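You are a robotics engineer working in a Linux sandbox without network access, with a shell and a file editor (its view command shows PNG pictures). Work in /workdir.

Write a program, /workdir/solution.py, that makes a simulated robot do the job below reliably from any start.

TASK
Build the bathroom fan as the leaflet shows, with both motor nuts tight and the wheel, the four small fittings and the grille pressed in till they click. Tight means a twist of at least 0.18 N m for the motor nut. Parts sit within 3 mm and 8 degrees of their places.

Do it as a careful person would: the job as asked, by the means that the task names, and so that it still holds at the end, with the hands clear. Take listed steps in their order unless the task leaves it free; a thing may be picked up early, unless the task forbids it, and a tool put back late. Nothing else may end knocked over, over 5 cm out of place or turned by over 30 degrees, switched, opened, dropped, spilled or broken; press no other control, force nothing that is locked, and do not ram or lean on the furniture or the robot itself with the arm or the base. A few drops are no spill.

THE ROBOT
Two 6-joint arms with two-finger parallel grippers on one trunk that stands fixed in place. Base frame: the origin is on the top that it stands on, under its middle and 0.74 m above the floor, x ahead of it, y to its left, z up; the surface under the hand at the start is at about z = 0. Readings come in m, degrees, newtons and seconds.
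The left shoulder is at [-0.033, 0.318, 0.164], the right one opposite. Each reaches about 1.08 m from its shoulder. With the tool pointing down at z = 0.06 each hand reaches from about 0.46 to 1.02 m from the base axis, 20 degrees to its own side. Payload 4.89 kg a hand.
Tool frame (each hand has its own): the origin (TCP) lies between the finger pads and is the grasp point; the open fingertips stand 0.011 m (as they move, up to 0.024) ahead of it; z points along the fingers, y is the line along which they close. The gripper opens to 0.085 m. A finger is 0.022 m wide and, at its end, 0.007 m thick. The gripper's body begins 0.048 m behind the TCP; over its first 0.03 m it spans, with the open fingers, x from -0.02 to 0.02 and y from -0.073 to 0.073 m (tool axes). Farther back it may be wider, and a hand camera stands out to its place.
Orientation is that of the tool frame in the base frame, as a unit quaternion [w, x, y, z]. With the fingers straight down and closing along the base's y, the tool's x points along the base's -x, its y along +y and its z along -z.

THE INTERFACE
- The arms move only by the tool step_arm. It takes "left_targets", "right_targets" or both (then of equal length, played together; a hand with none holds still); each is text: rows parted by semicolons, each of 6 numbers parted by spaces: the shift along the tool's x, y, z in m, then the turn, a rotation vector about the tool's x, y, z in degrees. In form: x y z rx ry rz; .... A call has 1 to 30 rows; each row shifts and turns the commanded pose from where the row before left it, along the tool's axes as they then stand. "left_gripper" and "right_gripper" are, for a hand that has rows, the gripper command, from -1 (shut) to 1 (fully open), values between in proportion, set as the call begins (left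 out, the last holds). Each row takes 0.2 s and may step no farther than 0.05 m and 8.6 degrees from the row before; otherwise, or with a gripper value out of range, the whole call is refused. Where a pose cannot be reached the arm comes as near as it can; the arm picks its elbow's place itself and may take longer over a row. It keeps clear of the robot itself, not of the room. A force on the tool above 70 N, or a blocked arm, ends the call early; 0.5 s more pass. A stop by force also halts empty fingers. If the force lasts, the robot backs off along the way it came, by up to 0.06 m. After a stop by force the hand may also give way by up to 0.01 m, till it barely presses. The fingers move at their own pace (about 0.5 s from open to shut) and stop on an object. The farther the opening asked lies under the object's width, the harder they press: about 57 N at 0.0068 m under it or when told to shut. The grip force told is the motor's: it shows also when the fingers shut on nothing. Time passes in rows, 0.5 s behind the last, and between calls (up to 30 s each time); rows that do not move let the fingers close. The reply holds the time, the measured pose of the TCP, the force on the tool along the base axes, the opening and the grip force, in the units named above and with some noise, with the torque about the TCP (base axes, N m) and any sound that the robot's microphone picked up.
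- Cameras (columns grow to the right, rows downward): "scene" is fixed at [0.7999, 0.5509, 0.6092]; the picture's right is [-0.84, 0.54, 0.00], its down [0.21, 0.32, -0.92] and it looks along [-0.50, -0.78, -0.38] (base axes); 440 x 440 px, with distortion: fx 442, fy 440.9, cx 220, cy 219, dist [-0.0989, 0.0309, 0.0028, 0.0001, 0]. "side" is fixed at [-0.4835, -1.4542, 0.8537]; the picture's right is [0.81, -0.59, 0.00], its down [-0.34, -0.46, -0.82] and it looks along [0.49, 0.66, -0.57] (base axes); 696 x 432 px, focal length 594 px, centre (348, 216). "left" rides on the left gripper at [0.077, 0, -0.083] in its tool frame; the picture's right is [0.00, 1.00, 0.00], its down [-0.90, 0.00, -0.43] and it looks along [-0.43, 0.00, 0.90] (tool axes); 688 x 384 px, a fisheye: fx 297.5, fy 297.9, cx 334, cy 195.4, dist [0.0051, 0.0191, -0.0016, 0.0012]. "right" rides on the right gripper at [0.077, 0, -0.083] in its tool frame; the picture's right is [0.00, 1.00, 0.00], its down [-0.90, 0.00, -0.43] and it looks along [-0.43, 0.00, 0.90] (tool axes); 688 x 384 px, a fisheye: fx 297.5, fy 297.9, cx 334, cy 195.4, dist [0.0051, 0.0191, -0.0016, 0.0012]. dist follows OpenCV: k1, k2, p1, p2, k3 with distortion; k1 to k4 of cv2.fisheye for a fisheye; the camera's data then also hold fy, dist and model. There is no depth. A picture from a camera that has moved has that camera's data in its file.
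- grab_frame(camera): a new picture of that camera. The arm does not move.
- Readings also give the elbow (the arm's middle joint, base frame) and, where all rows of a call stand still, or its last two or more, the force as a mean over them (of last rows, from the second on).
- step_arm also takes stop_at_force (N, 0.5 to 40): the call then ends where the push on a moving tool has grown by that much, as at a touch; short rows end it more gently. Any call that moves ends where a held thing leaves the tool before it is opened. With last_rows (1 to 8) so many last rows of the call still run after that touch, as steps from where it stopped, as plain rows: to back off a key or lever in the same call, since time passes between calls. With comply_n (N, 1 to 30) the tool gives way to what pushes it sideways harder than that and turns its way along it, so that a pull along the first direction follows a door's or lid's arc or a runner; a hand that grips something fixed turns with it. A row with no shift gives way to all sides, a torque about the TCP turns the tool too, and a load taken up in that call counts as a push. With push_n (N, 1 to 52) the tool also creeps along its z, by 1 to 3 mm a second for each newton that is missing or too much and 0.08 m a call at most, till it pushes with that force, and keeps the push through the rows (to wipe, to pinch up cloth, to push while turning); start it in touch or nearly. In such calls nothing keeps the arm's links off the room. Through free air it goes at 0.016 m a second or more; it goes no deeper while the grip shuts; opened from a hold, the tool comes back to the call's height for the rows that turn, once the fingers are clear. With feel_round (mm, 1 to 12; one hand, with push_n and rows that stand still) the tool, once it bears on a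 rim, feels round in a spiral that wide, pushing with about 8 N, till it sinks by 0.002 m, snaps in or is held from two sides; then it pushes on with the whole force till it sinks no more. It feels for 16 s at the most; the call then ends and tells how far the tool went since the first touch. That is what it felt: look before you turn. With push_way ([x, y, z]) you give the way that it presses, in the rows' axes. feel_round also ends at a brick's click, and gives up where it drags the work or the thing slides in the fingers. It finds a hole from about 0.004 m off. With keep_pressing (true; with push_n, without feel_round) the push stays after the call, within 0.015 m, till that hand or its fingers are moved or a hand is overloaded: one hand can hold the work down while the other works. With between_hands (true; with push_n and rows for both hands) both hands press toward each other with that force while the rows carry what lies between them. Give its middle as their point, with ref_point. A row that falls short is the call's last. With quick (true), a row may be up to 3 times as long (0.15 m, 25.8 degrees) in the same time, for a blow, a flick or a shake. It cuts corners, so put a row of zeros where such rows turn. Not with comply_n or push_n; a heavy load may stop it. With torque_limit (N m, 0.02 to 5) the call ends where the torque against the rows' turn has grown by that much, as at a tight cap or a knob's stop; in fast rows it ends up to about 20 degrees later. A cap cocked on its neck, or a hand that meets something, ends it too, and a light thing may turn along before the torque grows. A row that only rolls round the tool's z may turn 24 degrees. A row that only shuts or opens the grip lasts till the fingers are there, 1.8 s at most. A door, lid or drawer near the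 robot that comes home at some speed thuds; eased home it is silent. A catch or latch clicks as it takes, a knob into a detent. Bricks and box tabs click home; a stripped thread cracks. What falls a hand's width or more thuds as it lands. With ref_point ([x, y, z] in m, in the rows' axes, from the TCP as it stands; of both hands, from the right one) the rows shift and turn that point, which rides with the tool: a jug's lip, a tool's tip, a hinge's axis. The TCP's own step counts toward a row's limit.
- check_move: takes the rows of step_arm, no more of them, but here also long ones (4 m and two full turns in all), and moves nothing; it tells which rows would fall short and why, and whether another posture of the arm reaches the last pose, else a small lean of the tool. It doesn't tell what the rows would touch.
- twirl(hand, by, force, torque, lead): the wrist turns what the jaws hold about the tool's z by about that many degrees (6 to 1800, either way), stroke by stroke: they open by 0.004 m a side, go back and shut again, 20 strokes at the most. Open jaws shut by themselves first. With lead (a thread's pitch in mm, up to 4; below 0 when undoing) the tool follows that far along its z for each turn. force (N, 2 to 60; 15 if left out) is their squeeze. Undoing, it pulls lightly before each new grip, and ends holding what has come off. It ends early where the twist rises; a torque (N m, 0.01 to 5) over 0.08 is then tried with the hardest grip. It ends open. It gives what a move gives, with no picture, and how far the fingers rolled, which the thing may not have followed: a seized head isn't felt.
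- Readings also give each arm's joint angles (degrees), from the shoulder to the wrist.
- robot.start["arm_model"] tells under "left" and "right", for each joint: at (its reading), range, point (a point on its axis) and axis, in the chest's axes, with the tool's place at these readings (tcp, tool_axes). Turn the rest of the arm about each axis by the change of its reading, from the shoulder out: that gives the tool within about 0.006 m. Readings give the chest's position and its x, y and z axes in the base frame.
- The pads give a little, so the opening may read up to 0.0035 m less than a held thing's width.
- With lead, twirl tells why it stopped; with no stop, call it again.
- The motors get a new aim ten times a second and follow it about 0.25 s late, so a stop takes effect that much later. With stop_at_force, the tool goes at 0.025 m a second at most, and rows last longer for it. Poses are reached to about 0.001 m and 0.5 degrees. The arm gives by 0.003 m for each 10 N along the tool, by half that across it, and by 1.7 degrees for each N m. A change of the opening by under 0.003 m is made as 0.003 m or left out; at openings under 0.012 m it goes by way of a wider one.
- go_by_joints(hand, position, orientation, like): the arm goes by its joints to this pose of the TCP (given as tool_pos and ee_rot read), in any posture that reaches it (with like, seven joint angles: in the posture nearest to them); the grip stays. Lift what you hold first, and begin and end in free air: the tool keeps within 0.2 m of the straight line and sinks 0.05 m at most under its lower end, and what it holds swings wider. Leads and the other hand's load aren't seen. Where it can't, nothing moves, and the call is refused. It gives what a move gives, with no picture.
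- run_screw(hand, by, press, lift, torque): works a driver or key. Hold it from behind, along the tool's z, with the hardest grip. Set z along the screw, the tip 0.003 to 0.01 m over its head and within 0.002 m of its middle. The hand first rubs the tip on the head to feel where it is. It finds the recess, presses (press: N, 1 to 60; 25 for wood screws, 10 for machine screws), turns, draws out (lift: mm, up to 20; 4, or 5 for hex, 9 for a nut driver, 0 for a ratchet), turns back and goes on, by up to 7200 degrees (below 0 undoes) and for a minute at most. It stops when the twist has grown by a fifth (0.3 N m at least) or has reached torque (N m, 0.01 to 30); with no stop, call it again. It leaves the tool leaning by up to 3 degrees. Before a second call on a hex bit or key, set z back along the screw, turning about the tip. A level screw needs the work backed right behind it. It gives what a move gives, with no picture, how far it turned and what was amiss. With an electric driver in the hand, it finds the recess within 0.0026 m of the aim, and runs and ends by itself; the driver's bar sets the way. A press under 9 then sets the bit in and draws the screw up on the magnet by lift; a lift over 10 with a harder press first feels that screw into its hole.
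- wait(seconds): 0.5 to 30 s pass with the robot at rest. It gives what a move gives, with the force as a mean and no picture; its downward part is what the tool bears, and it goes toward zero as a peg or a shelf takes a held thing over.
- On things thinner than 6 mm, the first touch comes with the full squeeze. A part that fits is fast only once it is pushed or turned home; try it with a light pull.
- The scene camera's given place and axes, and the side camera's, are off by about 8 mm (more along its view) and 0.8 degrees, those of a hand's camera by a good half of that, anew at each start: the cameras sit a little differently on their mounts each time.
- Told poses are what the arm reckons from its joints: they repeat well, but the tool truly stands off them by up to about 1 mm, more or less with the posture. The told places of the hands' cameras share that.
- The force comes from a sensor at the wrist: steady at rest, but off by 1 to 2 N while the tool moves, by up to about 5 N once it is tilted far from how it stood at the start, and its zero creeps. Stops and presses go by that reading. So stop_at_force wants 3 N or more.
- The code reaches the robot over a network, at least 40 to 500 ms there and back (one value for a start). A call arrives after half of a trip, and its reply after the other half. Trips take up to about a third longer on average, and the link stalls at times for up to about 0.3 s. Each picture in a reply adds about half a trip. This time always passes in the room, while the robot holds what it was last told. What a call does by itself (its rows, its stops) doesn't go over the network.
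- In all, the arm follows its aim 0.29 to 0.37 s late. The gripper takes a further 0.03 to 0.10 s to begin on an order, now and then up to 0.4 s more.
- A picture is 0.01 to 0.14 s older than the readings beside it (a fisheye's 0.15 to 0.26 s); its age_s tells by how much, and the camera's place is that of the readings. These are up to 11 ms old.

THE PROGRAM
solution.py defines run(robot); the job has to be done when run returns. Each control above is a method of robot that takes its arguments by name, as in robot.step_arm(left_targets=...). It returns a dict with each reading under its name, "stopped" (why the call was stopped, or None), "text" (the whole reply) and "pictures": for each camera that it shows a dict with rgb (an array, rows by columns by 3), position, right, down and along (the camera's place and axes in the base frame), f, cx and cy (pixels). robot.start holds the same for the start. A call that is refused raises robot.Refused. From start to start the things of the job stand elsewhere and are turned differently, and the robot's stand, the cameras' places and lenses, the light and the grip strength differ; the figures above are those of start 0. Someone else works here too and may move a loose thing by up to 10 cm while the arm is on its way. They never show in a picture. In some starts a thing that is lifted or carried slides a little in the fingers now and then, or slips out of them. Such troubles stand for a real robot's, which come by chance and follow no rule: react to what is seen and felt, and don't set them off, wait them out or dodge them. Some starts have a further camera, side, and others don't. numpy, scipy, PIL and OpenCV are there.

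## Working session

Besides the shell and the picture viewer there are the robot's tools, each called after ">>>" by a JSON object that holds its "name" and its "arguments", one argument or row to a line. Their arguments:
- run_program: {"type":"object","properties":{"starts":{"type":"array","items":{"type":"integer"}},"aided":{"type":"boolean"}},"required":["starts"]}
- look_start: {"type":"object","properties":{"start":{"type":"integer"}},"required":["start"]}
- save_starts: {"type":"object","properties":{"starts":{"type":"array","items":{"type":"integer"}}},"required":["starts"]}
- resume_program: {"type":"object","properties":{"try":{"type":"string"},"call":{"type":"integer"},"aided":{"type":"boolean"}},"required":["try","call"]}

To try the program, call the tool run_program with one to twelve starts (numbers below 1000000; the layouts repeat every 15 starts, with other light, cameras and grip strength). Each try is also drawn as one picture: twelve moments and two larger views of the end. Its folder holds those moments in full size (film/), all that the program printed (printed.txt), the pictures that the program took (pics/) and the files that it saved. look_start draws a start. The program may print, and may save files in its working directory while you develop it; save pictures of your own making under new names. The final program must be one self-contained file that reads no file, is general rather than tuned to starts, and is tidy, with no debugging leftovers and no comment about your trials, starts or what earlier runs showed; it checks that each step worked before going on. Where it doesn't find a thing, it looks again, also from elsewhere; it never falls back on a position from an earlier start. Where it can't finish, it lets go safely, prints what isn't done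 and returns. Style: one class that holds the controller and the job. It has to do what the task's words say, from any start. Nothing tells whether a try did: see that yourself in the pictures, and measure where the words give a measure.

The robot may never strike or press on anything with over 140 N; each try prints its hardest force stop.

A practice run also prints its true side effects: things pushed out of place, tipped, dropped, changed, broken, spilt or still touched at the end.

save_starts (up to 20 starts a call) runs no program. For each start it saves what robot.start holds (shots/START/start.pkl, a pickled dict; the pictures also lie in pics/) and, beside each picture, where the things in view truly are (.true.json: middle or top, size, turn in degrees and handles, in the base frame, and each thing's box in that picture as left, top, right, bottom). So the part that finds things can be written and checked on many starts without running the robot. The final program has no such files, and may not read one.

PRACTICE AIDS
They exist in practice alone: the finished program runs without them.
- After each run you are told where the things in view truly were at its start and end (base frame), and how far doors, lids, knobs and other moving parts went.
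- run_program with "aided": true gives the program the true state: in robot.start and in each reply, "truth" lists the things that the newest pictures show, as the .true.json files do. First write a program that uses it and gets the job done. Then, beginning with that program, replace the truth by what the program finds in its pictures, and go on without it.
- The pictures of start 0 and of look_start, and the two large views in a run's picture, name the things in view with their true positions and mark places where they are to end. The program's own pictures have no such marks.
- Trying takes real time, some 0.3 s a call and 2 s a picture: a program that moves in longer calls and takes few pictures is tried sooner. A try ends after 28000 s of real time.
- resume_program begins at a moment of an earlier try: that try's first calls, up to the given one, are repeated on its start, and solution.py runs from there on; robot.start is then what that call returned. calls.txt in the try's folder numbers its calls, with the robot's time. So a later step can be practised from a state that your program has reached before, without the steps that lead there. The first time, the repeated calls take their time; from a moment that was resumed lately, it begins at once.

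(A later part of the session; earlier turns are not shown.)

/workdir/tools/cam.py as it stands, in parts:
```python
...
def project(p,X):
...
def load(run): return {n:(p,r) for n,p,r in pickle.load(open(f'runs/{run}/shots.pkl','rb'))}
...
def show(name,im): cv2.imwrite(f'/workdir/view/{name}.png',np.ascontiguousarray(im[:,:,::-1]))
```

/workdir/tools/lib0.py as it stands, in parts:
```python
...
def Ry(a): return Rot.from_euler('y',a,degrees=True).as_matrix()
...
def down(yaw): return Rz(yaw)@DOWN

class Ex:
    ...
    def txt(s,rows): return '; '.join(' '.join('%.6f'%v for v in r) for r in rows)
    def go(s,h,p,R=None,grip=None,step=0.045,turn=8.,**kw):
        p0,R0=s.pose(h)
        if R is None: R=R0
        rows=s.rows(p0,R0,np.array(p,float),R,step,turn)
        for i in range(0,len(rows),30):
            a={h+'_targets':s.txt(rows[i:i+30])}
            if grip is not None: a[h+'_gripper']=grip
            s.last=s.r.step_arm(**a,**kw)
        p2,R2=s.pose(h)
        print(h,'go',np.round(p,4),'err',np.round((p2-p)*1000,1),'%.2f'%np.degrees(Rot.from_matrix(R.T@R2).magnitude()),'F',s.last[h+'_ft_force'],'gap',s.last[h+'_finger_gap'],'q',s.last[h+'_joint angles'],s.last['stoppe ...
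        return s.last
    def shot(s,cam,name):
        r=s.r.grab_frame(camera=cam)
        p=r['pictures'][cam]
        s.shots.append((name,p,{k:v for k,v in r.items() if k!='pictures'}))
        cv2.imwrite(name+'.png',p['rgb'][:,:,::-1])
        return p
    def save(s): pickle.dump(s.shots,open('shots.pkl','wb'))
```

View /workdir/view/a.png

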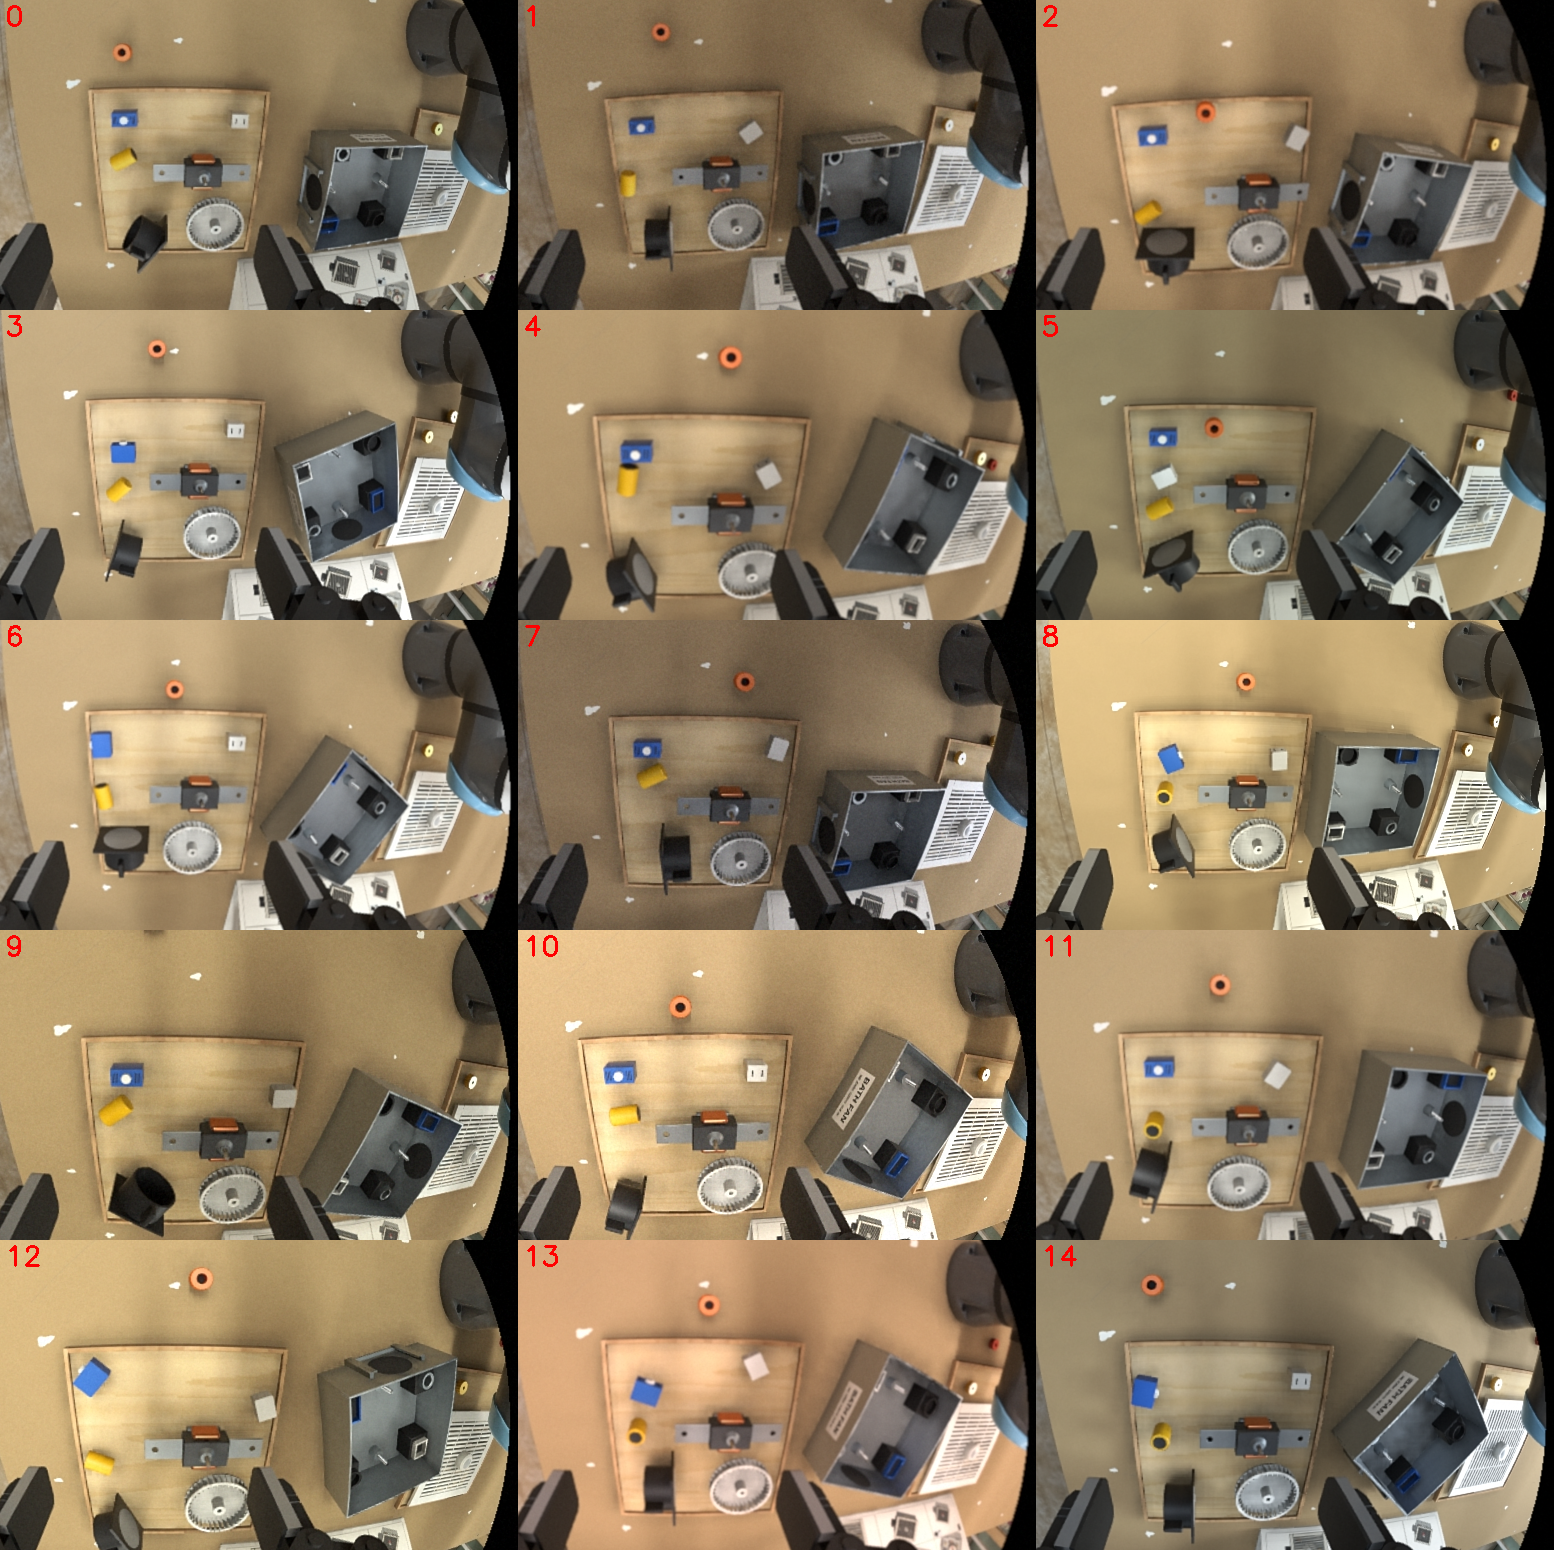

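View /workdir/view/b.png

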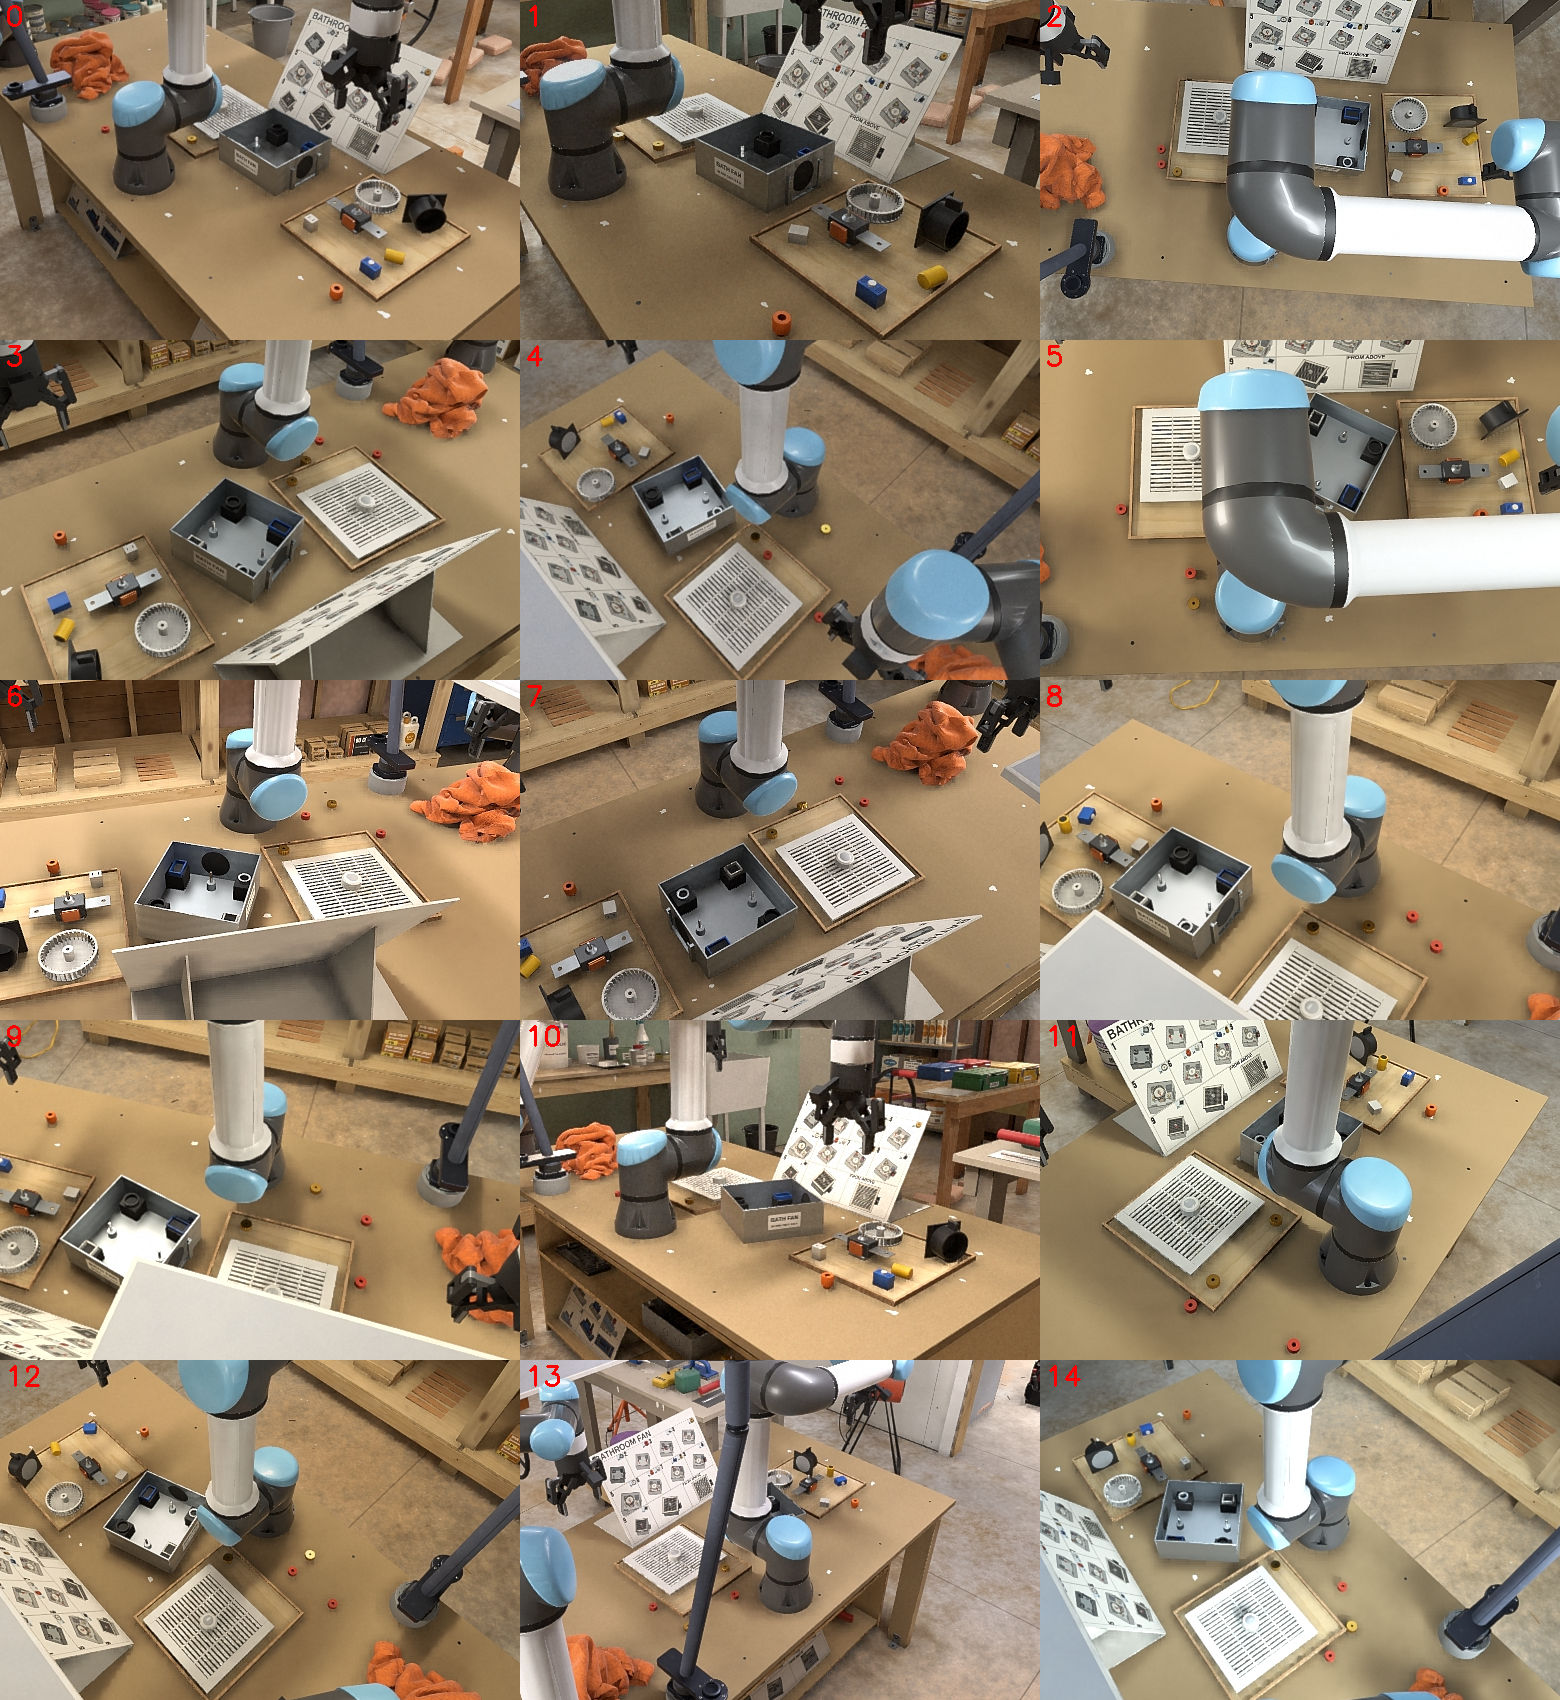

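```bash
cd /workdir; sed -i "s/        print(h,'go',np.round/        s.log(h,'go',np.round/" tools/lib0.py; cat >> tools/lib0.py <<'E'
    def log(s,*a):
        with open('log.txt','a') as f: print(*a,file=f)
    def raw(s,h,rows,grip=None,**kw):
        a={h+'_targets':s.txt(rows)}
        if grip is not None: a[h+'_gripper']=grip
        s.last=s.r.step_arm(**a,**kw); l=s.last
        s.log(h,'raw',np.round(np.sum(rows,0),4),len(rows),l[h+'_tool_pos'],l[h+'_ee_rot'],'F',l[h+'_ft_force'],l[h+'_ft_torque'],'gap',l[h+'_finger_gap'],l[h+'_grasp_force'],l['stopped'],l['time_s'])
        return l
CAM=np.array([0.077,0,-0.083]); ALONG=np.array([-0.43,0,0.903])
def campose(c,R): return np.array(c)-R@CAM
def aim(t,R,d): return campose(np.array(t)-R@ALONG*d,R)
Z=[0,0,0,0,0,0]
E
cat tools/lib0.py > solution.py; cat >> solution.py <<'E'
def run(robot):
    e=Ex(robot)
    e.go('right',[0.30,-0.85,0.25],down(0))
    for i in range(3): e.raw('right',[Z])
    e.raw('right',[Z]*5)
    for d in (0.0002,0.0002,0.0005,0.001,-0.0005,-0.0005): e.raw('right',[[d,0,0,0,0,0]]); e.raw('right',[Z])
    for d in (0.03,-0.03,0.03,-0.03): e.raw('right',[[0,d,0,0,0,0]]); e.raw('right',[Z]); e.raw('right',[Z])
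    for d in (0.03,-0.03,0.03,-0.03): e.raw('right',[[0,d,0,0,0,0],Z,Z]); e.raw('right',[Z])
    for g in (0.5,0,-0.2,-0.4,-0.5,-0.6,-1,1):
        e.raw('right',[Z,Z,Z],grip=g)
        if g in (0,-0.4,-1,1): e.shot('right','grip%d'%int(g*10))
    k=0
    T=dict(motor=(0.325,-0.855,0.06),wheel=(0.432,-0.825,0.03),collar=(0.44,-0.949,0.075),cap=(0.308,-0.976,0.02),sensor=(0.242,-0.97,0.03),rec=(0.242,-0.805,0.03),gland=(0.147,-0.971,0.02))
    for n,t in T.items():
        for j,(yaw,tilt) in enumerate([(0,0),(-70,0),(-150,0)] if n not in('collar','motor') else [(40,-15),(-30,-15),(-120,-15),(-200,0)]):
            R=down(yaw)@Ry(tilt); p=aim(t,R,0.15); p[2]=max(p[2],0.125 if n in('collar','motor','wheel') else 0.115)
            e.go('right',p,R); e.raw('right',[Z]); e.shot('right','%s%d'%(n,j))
    e.go('right',[0.35,-0.8,0.25],down(0))
    e.go('right',[0.42,-0.55,0.25],down(0))
    for j,(p,yaw,tilt) in enumerate([((0.42,-0.30,0.2),0,0),((0.41,-0.30,0.10),0,0),((0.383,-0.33,0.10),-90,0),((0.383,-0.28,0.10),90,0),((0.383,-0.38,0.12),90,-15)]):
        e.go('right',p,down(yaw)@Ry(tilt)); e.raw('right',[Z]); e.shot('right','grille%d'%j)
    e.go('right',[0.40,-0.30,0.3],down(90))
    e.shot('left','gr0'); e.shot('side','gr1'); e.shot('scene','gr2')
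    e.save()
E
```

```text
(no output)
```

>>> {"name": "run_program", "arguments": {
  "starts": [0]
}}

```text
start 0: the program ran to its end; ended at 173 s after 139 calls; force stops 0; side effects: none; picture: runs/004_start0/film.png
truly, at the start (base frame, m): fan housing middle [0.35, -0.568, 0.041], turned -86.0 degrees; motor mount middle [0.095, -0.319, 0.006], turned -152.0 degrees; fan motor middle [0.325, -0.855, 0.038], turned -90.0 degrees; motor mount middle [0.083, -0.178, 0.006], turned 159.0 degrees; duct collar middle [0.44, -0.949, 0.051], turned -124.0 degrees; motor nut middle [0.265, -0.13, 0.008], turned -90.0 degrees; motor capacitor middle [0.308, -0.976, 0.019], turned -60.0 degrees; motor nut middle [0.233, -0.373, 0.014], turned 159.0 degrees; blower wheel middle [0.432, -0.825, 0.019], turned -90.0 degrees; fan grille middle [0.383, -0.3, 0.023], turned -90.0 degrees; fan receptacle middle [0.242, -0.805, 0.021], turned -90.0 degrees; cable gland middle [0.147, -0.971, 0.014], turned 29.0 degrees; humidity sensor middle [0.242, -0.97, 0.022], turned -90.0 degrees; orange crew t-shirt middle [0.192, 0.143, 0.044], its own corners (two of the hem, then the upper outer ends) [[0.098, 0.135, 0.003], [0.202, 0.162, 0.002], [0.111, 0.014, 0.012], [0.123, 0.202, 0.001]], the middle of its top edge [0.302, 0.111, 0.004], 12% lying open; fan parts board middle [0.35, -0.89, 0.006], turned -90.0 degrees; fan grille board middle [0.35, -0.3, 0.006], turned -90.0 degrees
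truly, at the end (base frame, m): fan housing middle [0.35, -0.568, 0.041], turned -86.0 degrees; motor mount middle [0.095, -0.319, 0.006], turned -152.0 degrees; fan motor middle [0.325, -0.855, 0.038], turned -90.0 degrees; motor mount middle [0.083, -0.178, 0.006], turned 159.0 degrees; duct collar middle [0.44, -0.949, 0.051], turned -124.0 degrees; motor nut middle [0.265, -0.13, 0.008], turned -90.0 degrees; motor capacitor middle [0.308, -0.976, 0.019], turned -60.0 degrees; motor nut middle [0.233, -0.373, 0.014], turned 159.0 degrees; blower wheel middle [0.432, -0.825, 0.019], turned -90.0 degrees; fan grille middle [0.383, -0.3, 0.023], turned -90.0 degrees; fan receptacle middle [0.242, -0.805, 0.021], turned -90.0 degrees; cable gland middle [0.147, -0.971, 0.014], turned 29.0 degrees; humidity sensor middle [0.242, -0.97, 0.022], turned -90.0 degrees; fan grille board middle [0.35, -0.3, 0.006], turned -90.0 degrees; orange crew t-shirt middle [0.192, 0.143, 0.044], its own corners (two of the hem, then the upper outer ends) [[0.098, 0.135, 0.003], [0.202, 0.162, 0.002], [0.111, 0.014, 0.012], [0.123, 0.202, 0.001]], the middle of its top edge [0.302, 0.111, 0.004], 12% lying open; fan leaflet middle [0.618, -0.555, 0.133], turned -89.0 degrees
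```

```bash
cd /workdir; head -46 runs/004_start0/log.txt | cut -c1-170
```

```text
right go [ 0.3  -0.85  0.25] err [ 0.1  0.4 -0.4] 0.11 F [0.2, -0.1, 0.2] gap 0.0851 q [-76.5, -0.8, 0.0, 105.2, 104.4, 90.1, -76.5] None [] 1.5
right raw [0 0 0 0 0 0] 1 [0.2999, -0.8499, 0.2499] [0.0, 0.0, 1.0, 0.0] F [0.5, -0.3, -0.1] [0.03, 0.06, 0.01] gap 0.0851 0.0 None 2.5
right raw [0 0 0 0 0 0] 1 [0.2999, -0.8499, 0.2499] [0.0, 0.0, 1.0, 0.0] F [0.1, -0.2, -0.3] [0.01, 0.0, 0.01] gap 0.0851 0.1 None 3.4
right raw [0 0 0 0 0 0] 1 [0.2999, -0.8499, 0.2499] [0.0, 0.0, 1.0, 0.0] F [0.5, -0.4, -0.2] [0.04, 0.05, 0.01] gap 0.0851 0.1 None 4.3
right raw [0 0 0 0 0 0] 5 [0.2999, -0.8499, 0.2499] [0.0, 0.0, 1.0, 0.0] F [0.2, -0.4, -0.2] [0.05, 0.01, 0.02] gap 0.0851 0.0 None 6.1
right raw [0.0002 0.     0.     0.     0.     0.    ] 1 [0.2999, -0.8499, 0.2499] [0.0, 0.0, 1.0, 0.0] F [0.2, -0.4, -0.3] [0.05, 0.0, 0.02] gap 0.0851 0.0 None 7.0
right raw [0 0 0 0 0 0] 1 [0.2999, -0.8499, 0.2499] [0.0, 0.0, 1.0, 0.0] F [0.2, -0.4, -0.2] [0.06, 0.01, 0.02] gap 0.0851 0.1 None 7.9
right raw [0.0002 0.     0.     0.     0.     0.    ] 1 [0.2999, -0.8499, 0.2499] [0.0, 0.0, 1.0, 0.0] F [0.2, -0.5, 0.0] [0.06, 0.02, 0.02] gap 0.0851 0.0 None 8.8
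right raw [0 0 0 0 0 0] 1 [0.2999, -0.8499, 0.2499] [0.0, 0.0, 1.0, 0.0] F [0.3, -0.5, -0.2] [0.06, 0.03, 0.02] gap 0.0851 0.1 None 9.8
right raw [0.0005 0.     0.     0.     0.     0.    ] 1 [0.2999, -0.8499, 0.2499] [0.0, 0.0, 1.0, 0.0] F [0.2, -0.3, -0.2] [0.04, 0.01, 0.02] gap 0.0851 0.1 None 10.7
right raw [0 0 0 0 0 0] 1 [0.2999, -0.8499, 0.2499] [0.0, 0.0, 1.0, 0.0] F [0.1, -0.3, 0.0] [0.02, 0.01, 0.02] gap 0.0851 0.1 None 11.6
right raw [0.001 0.    0.    0.    0.    0.   ] 1 [0.2985, -0.8501, 0.25] [0.0, 0.0, 1.0, 0.0] F [0.3, -0.3, -0.2] [0.05, 0.02, 0.0] gap 0.0851 0.0 None 12.6
right raw [0 0 0 0 0 0] 1 [0.2985, -0.8501, 0.25] [0.0, 0.0, 1.0, 0.0] F [0.4, -0.3, -0.2] [0.03, 0.03, 0.01] gap 0.0851 0.0 None 13.5
right raw [-0.0005  0.      0.      0.      0.      0.    ] 1 [0.2985, -0.8502, 0.25] [0.0, 0.0, 1.0, 0.0] F [0.3, -0.2, -0.1] [0.04, 0.02, 0.01] gap 0.0851 0.1 None 14.4
right raw [0 0 0 0 0 0] 1 [0.2985, -0.8501, 0.25] [0.0, 0.0, 1.0, 0.0] F [0.3, -0.4, -0.2] [0.07, 0.01, 0.01] gap 0.0851 0.1 None 15.4
right raw [-0.0005  0.      0.      0.      0.      0.    ] 1 [0.2985, -0.8501, 0.25] [0.0, 0.0, 1.0, 0.0] F [0.3, -0.1, -0.1] [0.02, 0.02, 0.01] gap 0.0851 0.0 None 16.3
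right raw [0 0 0 0 0 0] 1 [0.2985, -0.8502, 0.25] [0.0, 0.0, 1.0, 0.0] F [0.4, -0.3, 0.0] [0.03, 0.04, 0.01] gap 0.0851 0.0 None 17.3
right raw [0.   0.03 0.   0.   0.   0.  ] 1 [0.2988, -0.8202, 0.2502] [0.0, 0.0, 1.0, -0.001] F [0.3, -1.2, 0.0] [0.16, 0.02, 0.01] gap 0.0851 0.0 None 18.2
right raw [0 0 0 0 0 0] 1 [0.2988, -0.8204, 0.2502] [0.0, 0.0, 1.0, 0.0] F [0.2, -1.2, 0.1] [0.16, 0.01, 0.01] gap 0.0851 0.1 None 19.1
right raw [0 0 0 0 0 0] 1 [0.2988, -0.8204, 0.2502] [0.0, 0.0, 1.0, 0.0] F [0.3, -1.3, -0.1] [0.17, 0.02, 0.01] gap 0.0851 0.0 None 20.0
right raw [ 0.   -0.03  0.    0.    0.    0.  ] 1 [0.2991, -0.8506, 0.2498] [0.0, 0.0, 1.0, 0.001] F [0.0, -0.7, -0.1] [0.08, 0.01, 0.0] gap 0.0851 0.0 None 21.0
right raw [0 0 0 0 0 0] 1 [0.2991, -0.8505, 0.2498] [0.0, 0.0, 1.0, 0.0] F [0.1, -0.7, 0.1] [0.08, 0.03, 0.0] gap 0.0851 0.0 None 21.9
right raw [0 0 0 0 0 0] 1 [0.2991, -0.8505, 0.2498] [0.0, 0.0, 1.0, 0.0] F [0.2, -0.6, -0.1] [0.07, 0.04, 0.0] gap 0.0851 0.0 None 23.0
right raw [0.   0.03 0.   0.   0.   0.  ] 1 [0.2991, -0.82, 0.2502] [0.0, 0.0, 1.0, -0.001] F [0.4, -0.8, 0.1] [0.13, 0.04, 0.0] gap 0.0851 0.1 None 23.9
right raw [0 0 0 0 0 0] 1 [0.2991, -0.8202, 0.2502] [0.0, 0.0, 1.0, 0.0] F [0.4, -0.9, -0.2] [0.14, 0.04, 0.01] gap 0.0851 0.2 None 24.9
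right raw [0 0 0 0 0 0] 1 [0.2991, -0.8202, 0.2502] [0.0, 0.0, 1.0, 0.0] F [0.3, -0.9, 0.4] [0.13, 0.03, 0.0] gap 0.0851 0.1 None 25.9
right raw [ 0.   -0.03  0.    0.    0.    0.  ] 1 [0.2992, -0.8501, 0.2499] [0.0, 0.0, 1.0, 0.001] F [0.8, -0.6, -0.1] [0.07, 0.13, 0.01] gap 0.0851 0.1 None 26.8
right raw [0 0 0 0 0 0] 1 [0.299, -0.8502, 0.25] [0.0, 0.0, 1.0, 0.0] F [0.7, -0.6, 0.0] [0.09, 0.11, 0.01] gap 0.0851 0.0 None 27.7
right raw [0 0 0 0 0 0] 1 [0.299, -0.8502, 0.25] [0.0, 0.0, 1.0, 0.0] F [0.6, -0.5, -0.4] [0.07, 0.1, 0.01] gap 0.0851 0.1 None 28.7
right raw [0.   0.03 0.   0.   0.   0.  ] 3 [0.2989, -0.8201, 0.2494] [0.0, 0.0, 1.0, 0.0] F [1.3, -1.5, -0.1] [0.19, 0.17, 0.01] gap 0.0851 0.1 None 30.0
right raw [0 0 0 0 0 0] 1 [0.2989, -0.8202, 0.2494] [0.0, 0.0, 1.0, 0.0] F [1.1, -1.2, -0.2] [0.15, 0.14, 0.01] gap 0.0851 0.0 None 30.9
right raw [ 0.   -0.03  0.    0.    0.    0.  ] 3 [0.2989, -0.8498, 0.2497] [0.0, 0.0, 1.0, 0.0] F [1.0, -0.6, 0.0] [0.1, 0.14, 0.02] gap 0.0851 0.1 None 32.3
right raw [0 0 0 0 0 0] 1 [0.2989, -0.8498, 0.2498] [0.0, 0.0, 1.0, 0.0] F [0.8, -0.8, -0.3] [0.12, 0.12, 0.02] gap 0.0851 0.2 None 33.2
right raw [0.   0.03 0.   0.   0.   0.  ] 3 [0.2992, -0.8201, 0.2501] [0.0, 0.0, 1.0, 0.0] F [0.5, -1.2, 0.2] [0.19, 0.05, 0.01] gap 0.0851 0.1 None 34.5
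right raw [0 0 0 0 0 0] 1 [0.2992, -0.8201, 0.25] [0.0, 0.0, 1.0, 0.0] F [0.4, -1.3, 0.3] [0.2, 0.03, -0.01] gap 0.0851 0.1 None 35.5
right raw [ 0.   -0.03  0.    0.    0.    0.  ] 3 [0.2992, -0.8502, 0.2502] [0.0, 0.0, 1.0, 0.0] F [1.1, -1.1, -0.2] [0.15, 0.15, -0.01] gap 0.0851 0.1 None 36.8
right raw [0 0 0 0 0 0] 1 [0.2992, -0.8502, 0.2502] [0.0, 0.0, 1.0, 0.0] F [1.0, -1.3, -0.2] [0.17, 0.15, -0.01] gap 0.0851 0.2 None 37.7
right raw [0 0 0 0 0 0] 3 [0.2992, -0.8502, 0.2502] [0.0, 0.0, 1.0, 0.0] F [0.9, -1.1, 0.0] [0.14, 0.12, 0.0] gap 0.064 0.1 None 39.2
right raw [0 0 0 0 0 0] 3 [0.2992, -0.8501, 0.2502] [0.0, 0.0, 1.0, 0.0] F [1.0, -0.9, 0.1] [0.12, 0.14, 0.0] gap 0.0419 0.0 None 40.8
right raw [0 0 0 0 0 0] 3 [0.2992, -0.8501, 0.2501] [0.0, 0.0, 1.0, 0.0] F [0.9, -1.0, -0.2] [0.14, 0.12, 0.0] gap 0.0339 0.2 None 42.4
right raw [0 0 0 0 0 0] 3 [0.2992, -0.8501, 0.2502] [0.0, 0.0, 1.0, 0.0] F [1.0, -0.9, 0.0] [0.13, 0.14, -0.01] gap 0.0253 0.1 None 43.7
right raw [0 0 0 0 0 0] 3 [0.2992, -0.8501, 0.2502] [0.0, 0.0, 1.0, 0.0] F [1.1, -1.1, -0.2] [0.15, 0.15, -0.01] gap 0.0211 0.1 None 45.2
right raw [0 0 0 0 0 0] 3 [0.2992, -0.8501, 0.2501] [0.0, 0.0, 1.0, 0.0] F [1.0, -1.1, -0.3] [0.14, 0.13, 0.0] gap 0.0173 0.1 None 46.5
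right raw [0 0 0 0 0 0] 3 [0.2992, -0.8501, 0.2501] [0.0, 0.0, 1.0, 0.0] F [1.0, -1.2, -0.5] [0.16, 0.15, 0.0] gap 0.0 42.8 None 48.1
right raw [0 0 0 0 0 0] 3 [0.2992, -0.8501, 0.2501] [0.0, 0.0, 1.0, 0.0] F [1.2, -0.9, -0.2] [0.11, 0.18, 0.0] gap 0.0848 0.0 None 49.9
right go [ 0.3239 -0.856   0.125 ] err [ 0.   0.5 -0.1] 0.16 F [1.3, -0.8, -1.0] gap 0.0848 q [-80.5, 10.1, 0.0, 112.4, 114.8, 77.1, -121.2] None [] 52.0
```

```bash
cd /workdir; tail -n +47 runs/004_start0/log.txt | grep ' go ' | cut -c1-170 | awk 'NR%4==0'; python3 -c "
import sys; sys.path.insert(0,'tools')
from cam import *
S=load('004_start0')
T=dict(motor=(0.325,-0.855,0.04),wheel=(0.432,-0.825,0.02),collar=(0.44,-0.949,0.055),cap=(0.308,-0.976,0.02),sensor=(0.242,-0.97,0.022),rec=(0.242,-0.805,0.02),gland=(0.147,-0.971,0.014))
def crop(n,j,r,sz):
    p=S[n+str(j)][0];u,v=project(p,T[n]); return cv2.resize(cv2.getRectSubPix(p['rgb'],(2*r,2*r),(u,v)),(sz,sz),interpolation=cv2.INTER_CUBIC)
g=lambda im:(255*(im/255.)**0.55).astype(np.uint8)
show('a',np.vstack([np.hstack([crop('motor',j,110,380) for j in range(4)]),np.hstack([g(crop('collar',j,110,380)) for j in range(4)]),np.hstack([crop('wheel',j,110,380) for j in range(3)]+[crop('wheel',0,40,380)])]))
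show('b',np.vstack([np.hstack([crop(n,j,50,300) for n in ('cap','sensor','rec','gland')]) for j in range(3)]))
"
```

```text
right go [ 0.4445 -0.825   0.125 ] err [-94.4 -18.3  -0.4] 113.92 F [0.5, -1.3, -0.7] gap 0.0848 q [-70.6, 9.4, 0.0, 114.0, 123.2, 90.2, 175.5] None [] 67.0
right go [ 0.4387 -0.9482  0.1289] err [-9.  49.9 -1.6] 145.83 F [0.8, -1.7, -0.9] gap 0.0848 q [-67.7, 23.5, 0.0, 92.7, 107.4, 83.8, 175.3] None [] 83.7
right go [ 0.3123 -0.9877  0.115 ] err [-0.7  0.8  0.1] 0.33 F [0.6, -1.3, 0.2] gap 0.0848 q [-78.6, 23.1, 0.0, 97.3, 120.5, 89.8, -8.4] None [] 102.0
right go [ 0.2312 -0.9762  0.115 ] err [-0.2 -0.2 -0.2] 0.26 F [0.6, -1.5, 0.0] gap 0.0848 q [-86.2, 18.5, 0.0, 103.9, 122.6, 90.0, 64.0] None [] 119.1
right go [ 0.1595 -0.971   0.115 ] err [0.7 0.2 0.3] 0.36 F [0.5, -0.8, -0.6] gap 0.0848 q [-93.5, 15.9, 0.0, 107.5, 123.4, 90.1, -93.7] None [] 137.9
right go [ 0.42 -0.55  0.25] err [-1.3  0.9  1.4] 0.23 F [0.4, -0.3, -1.3] gap 0.0848 q [-40.5, -17.4, 0.0, 118.6, 101.0, 89.8, -40.5] None [] 152.8
right go [ 0.383 -0.28   0.1  ] err [-0.3  0.2  1.2] 0.44 F [0.9, -0.7, -0.7] gap 0.0848 q [1.0, -11.9, 0.0, 139.0, 127.2, 90.0, -89.4] None [] 167.7
```

View /workdir/view/a.png

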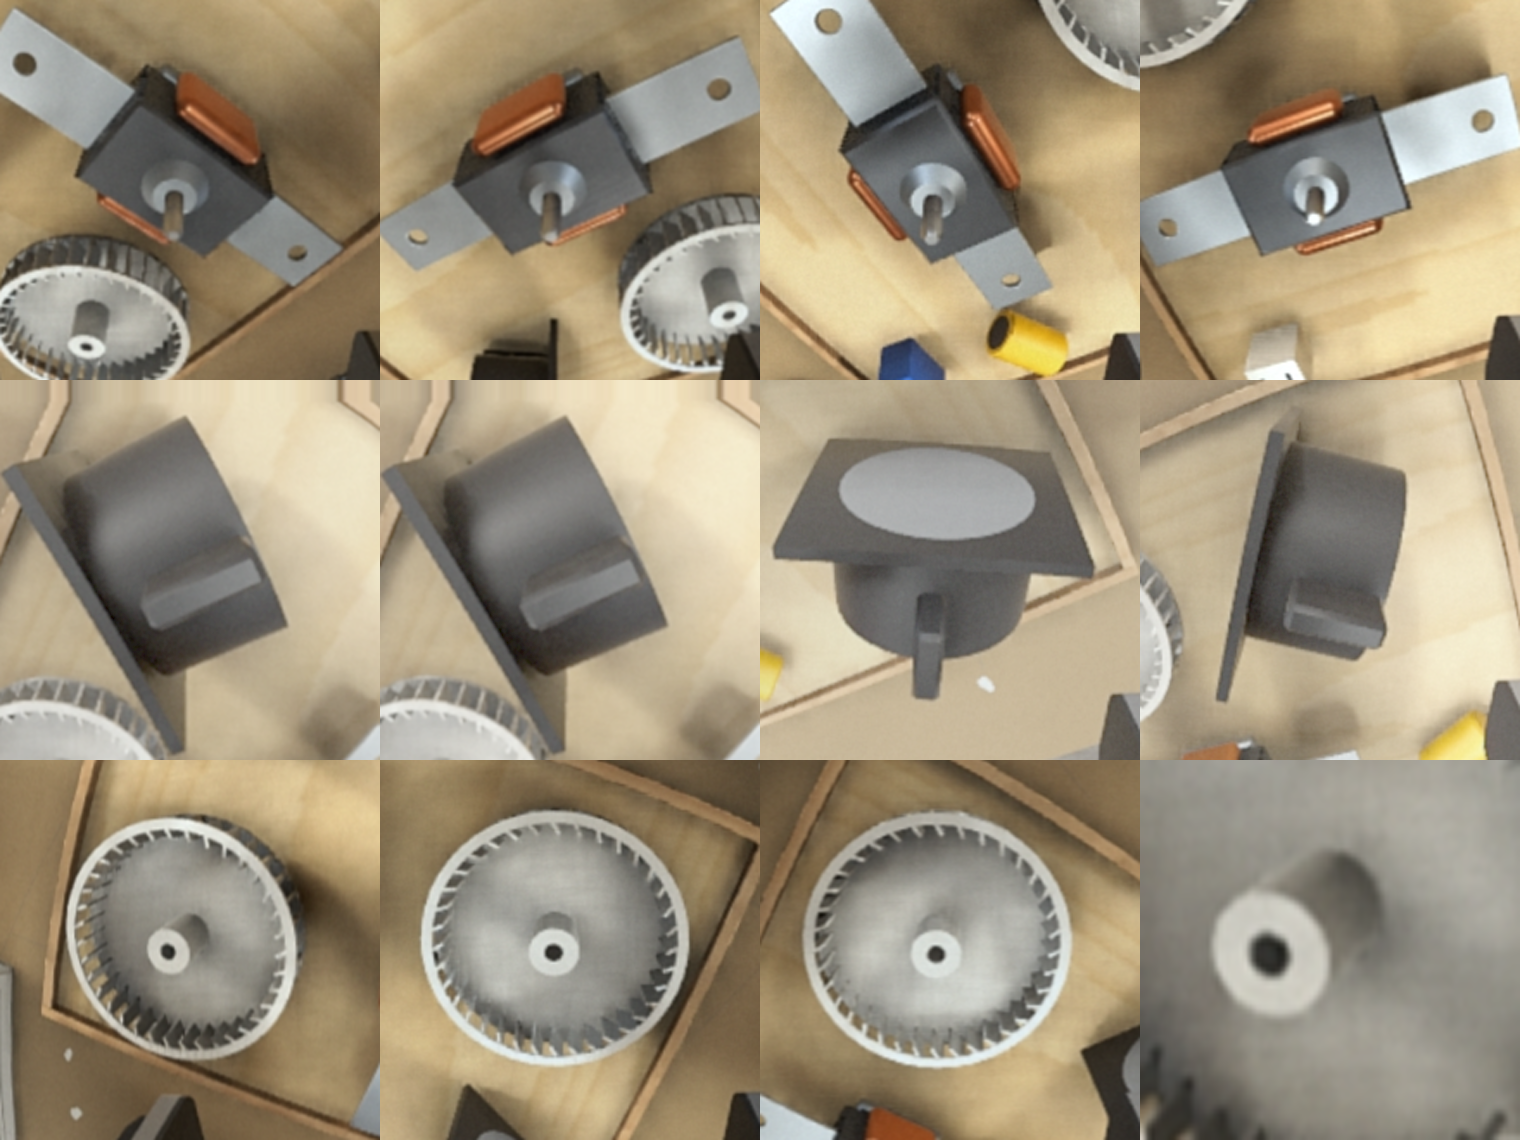

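View /workdir/view/b.png

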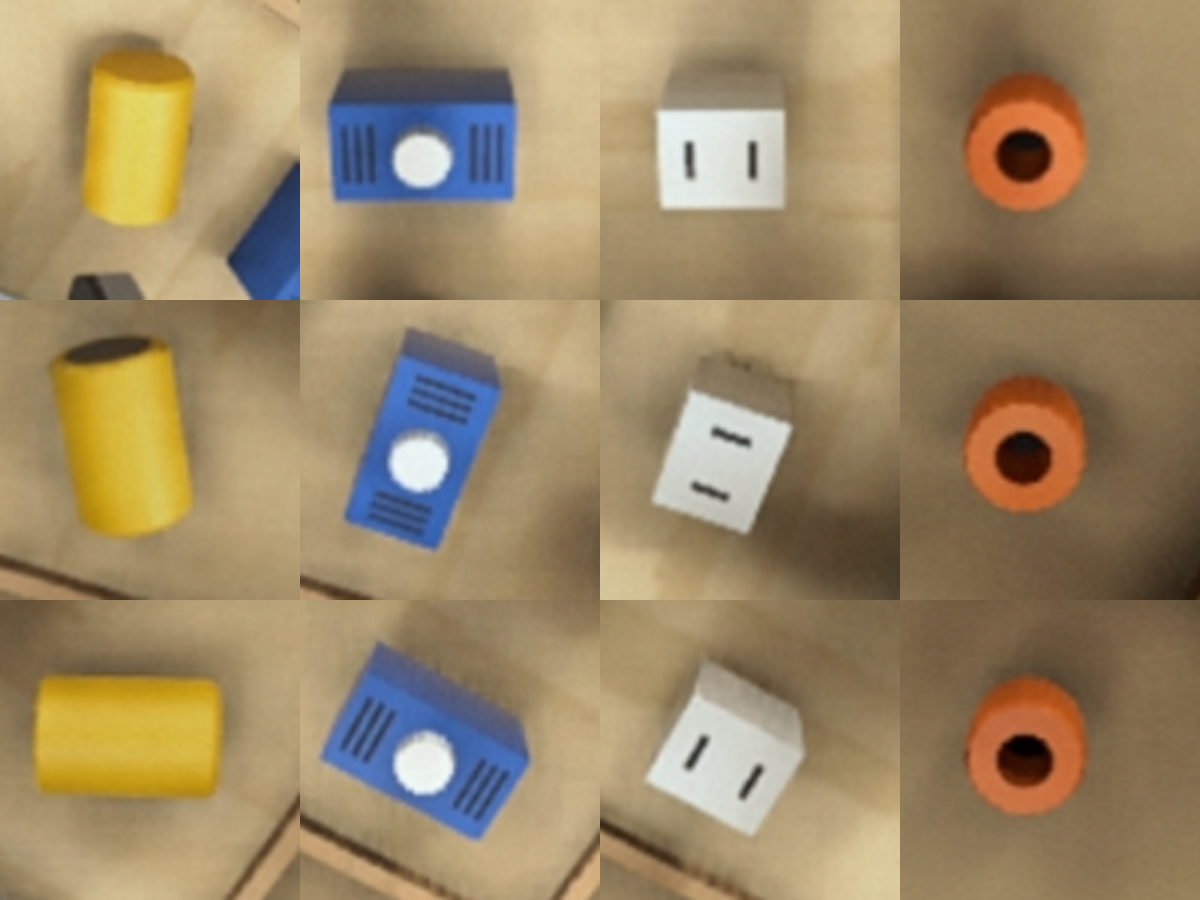

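```bash
cd /workdir; python3 -c "
import sys; sys.path.insert(0,'tools')
from cam import *
S=load('004_start0')
g=lambda im:(255*(im/255.)**0.6).astype(np.uint8)
f=lambda n:S[n][0]['rgb']
show('a',np.vstack([np.hstack([f('grille1'),f('grille2')]),np.hstack([f('grille4'),g(f('gr0'))]),np.hstack([g(f('grip-4')),g(f('grip-10'))])]))
"
```

```text
(no output)
```

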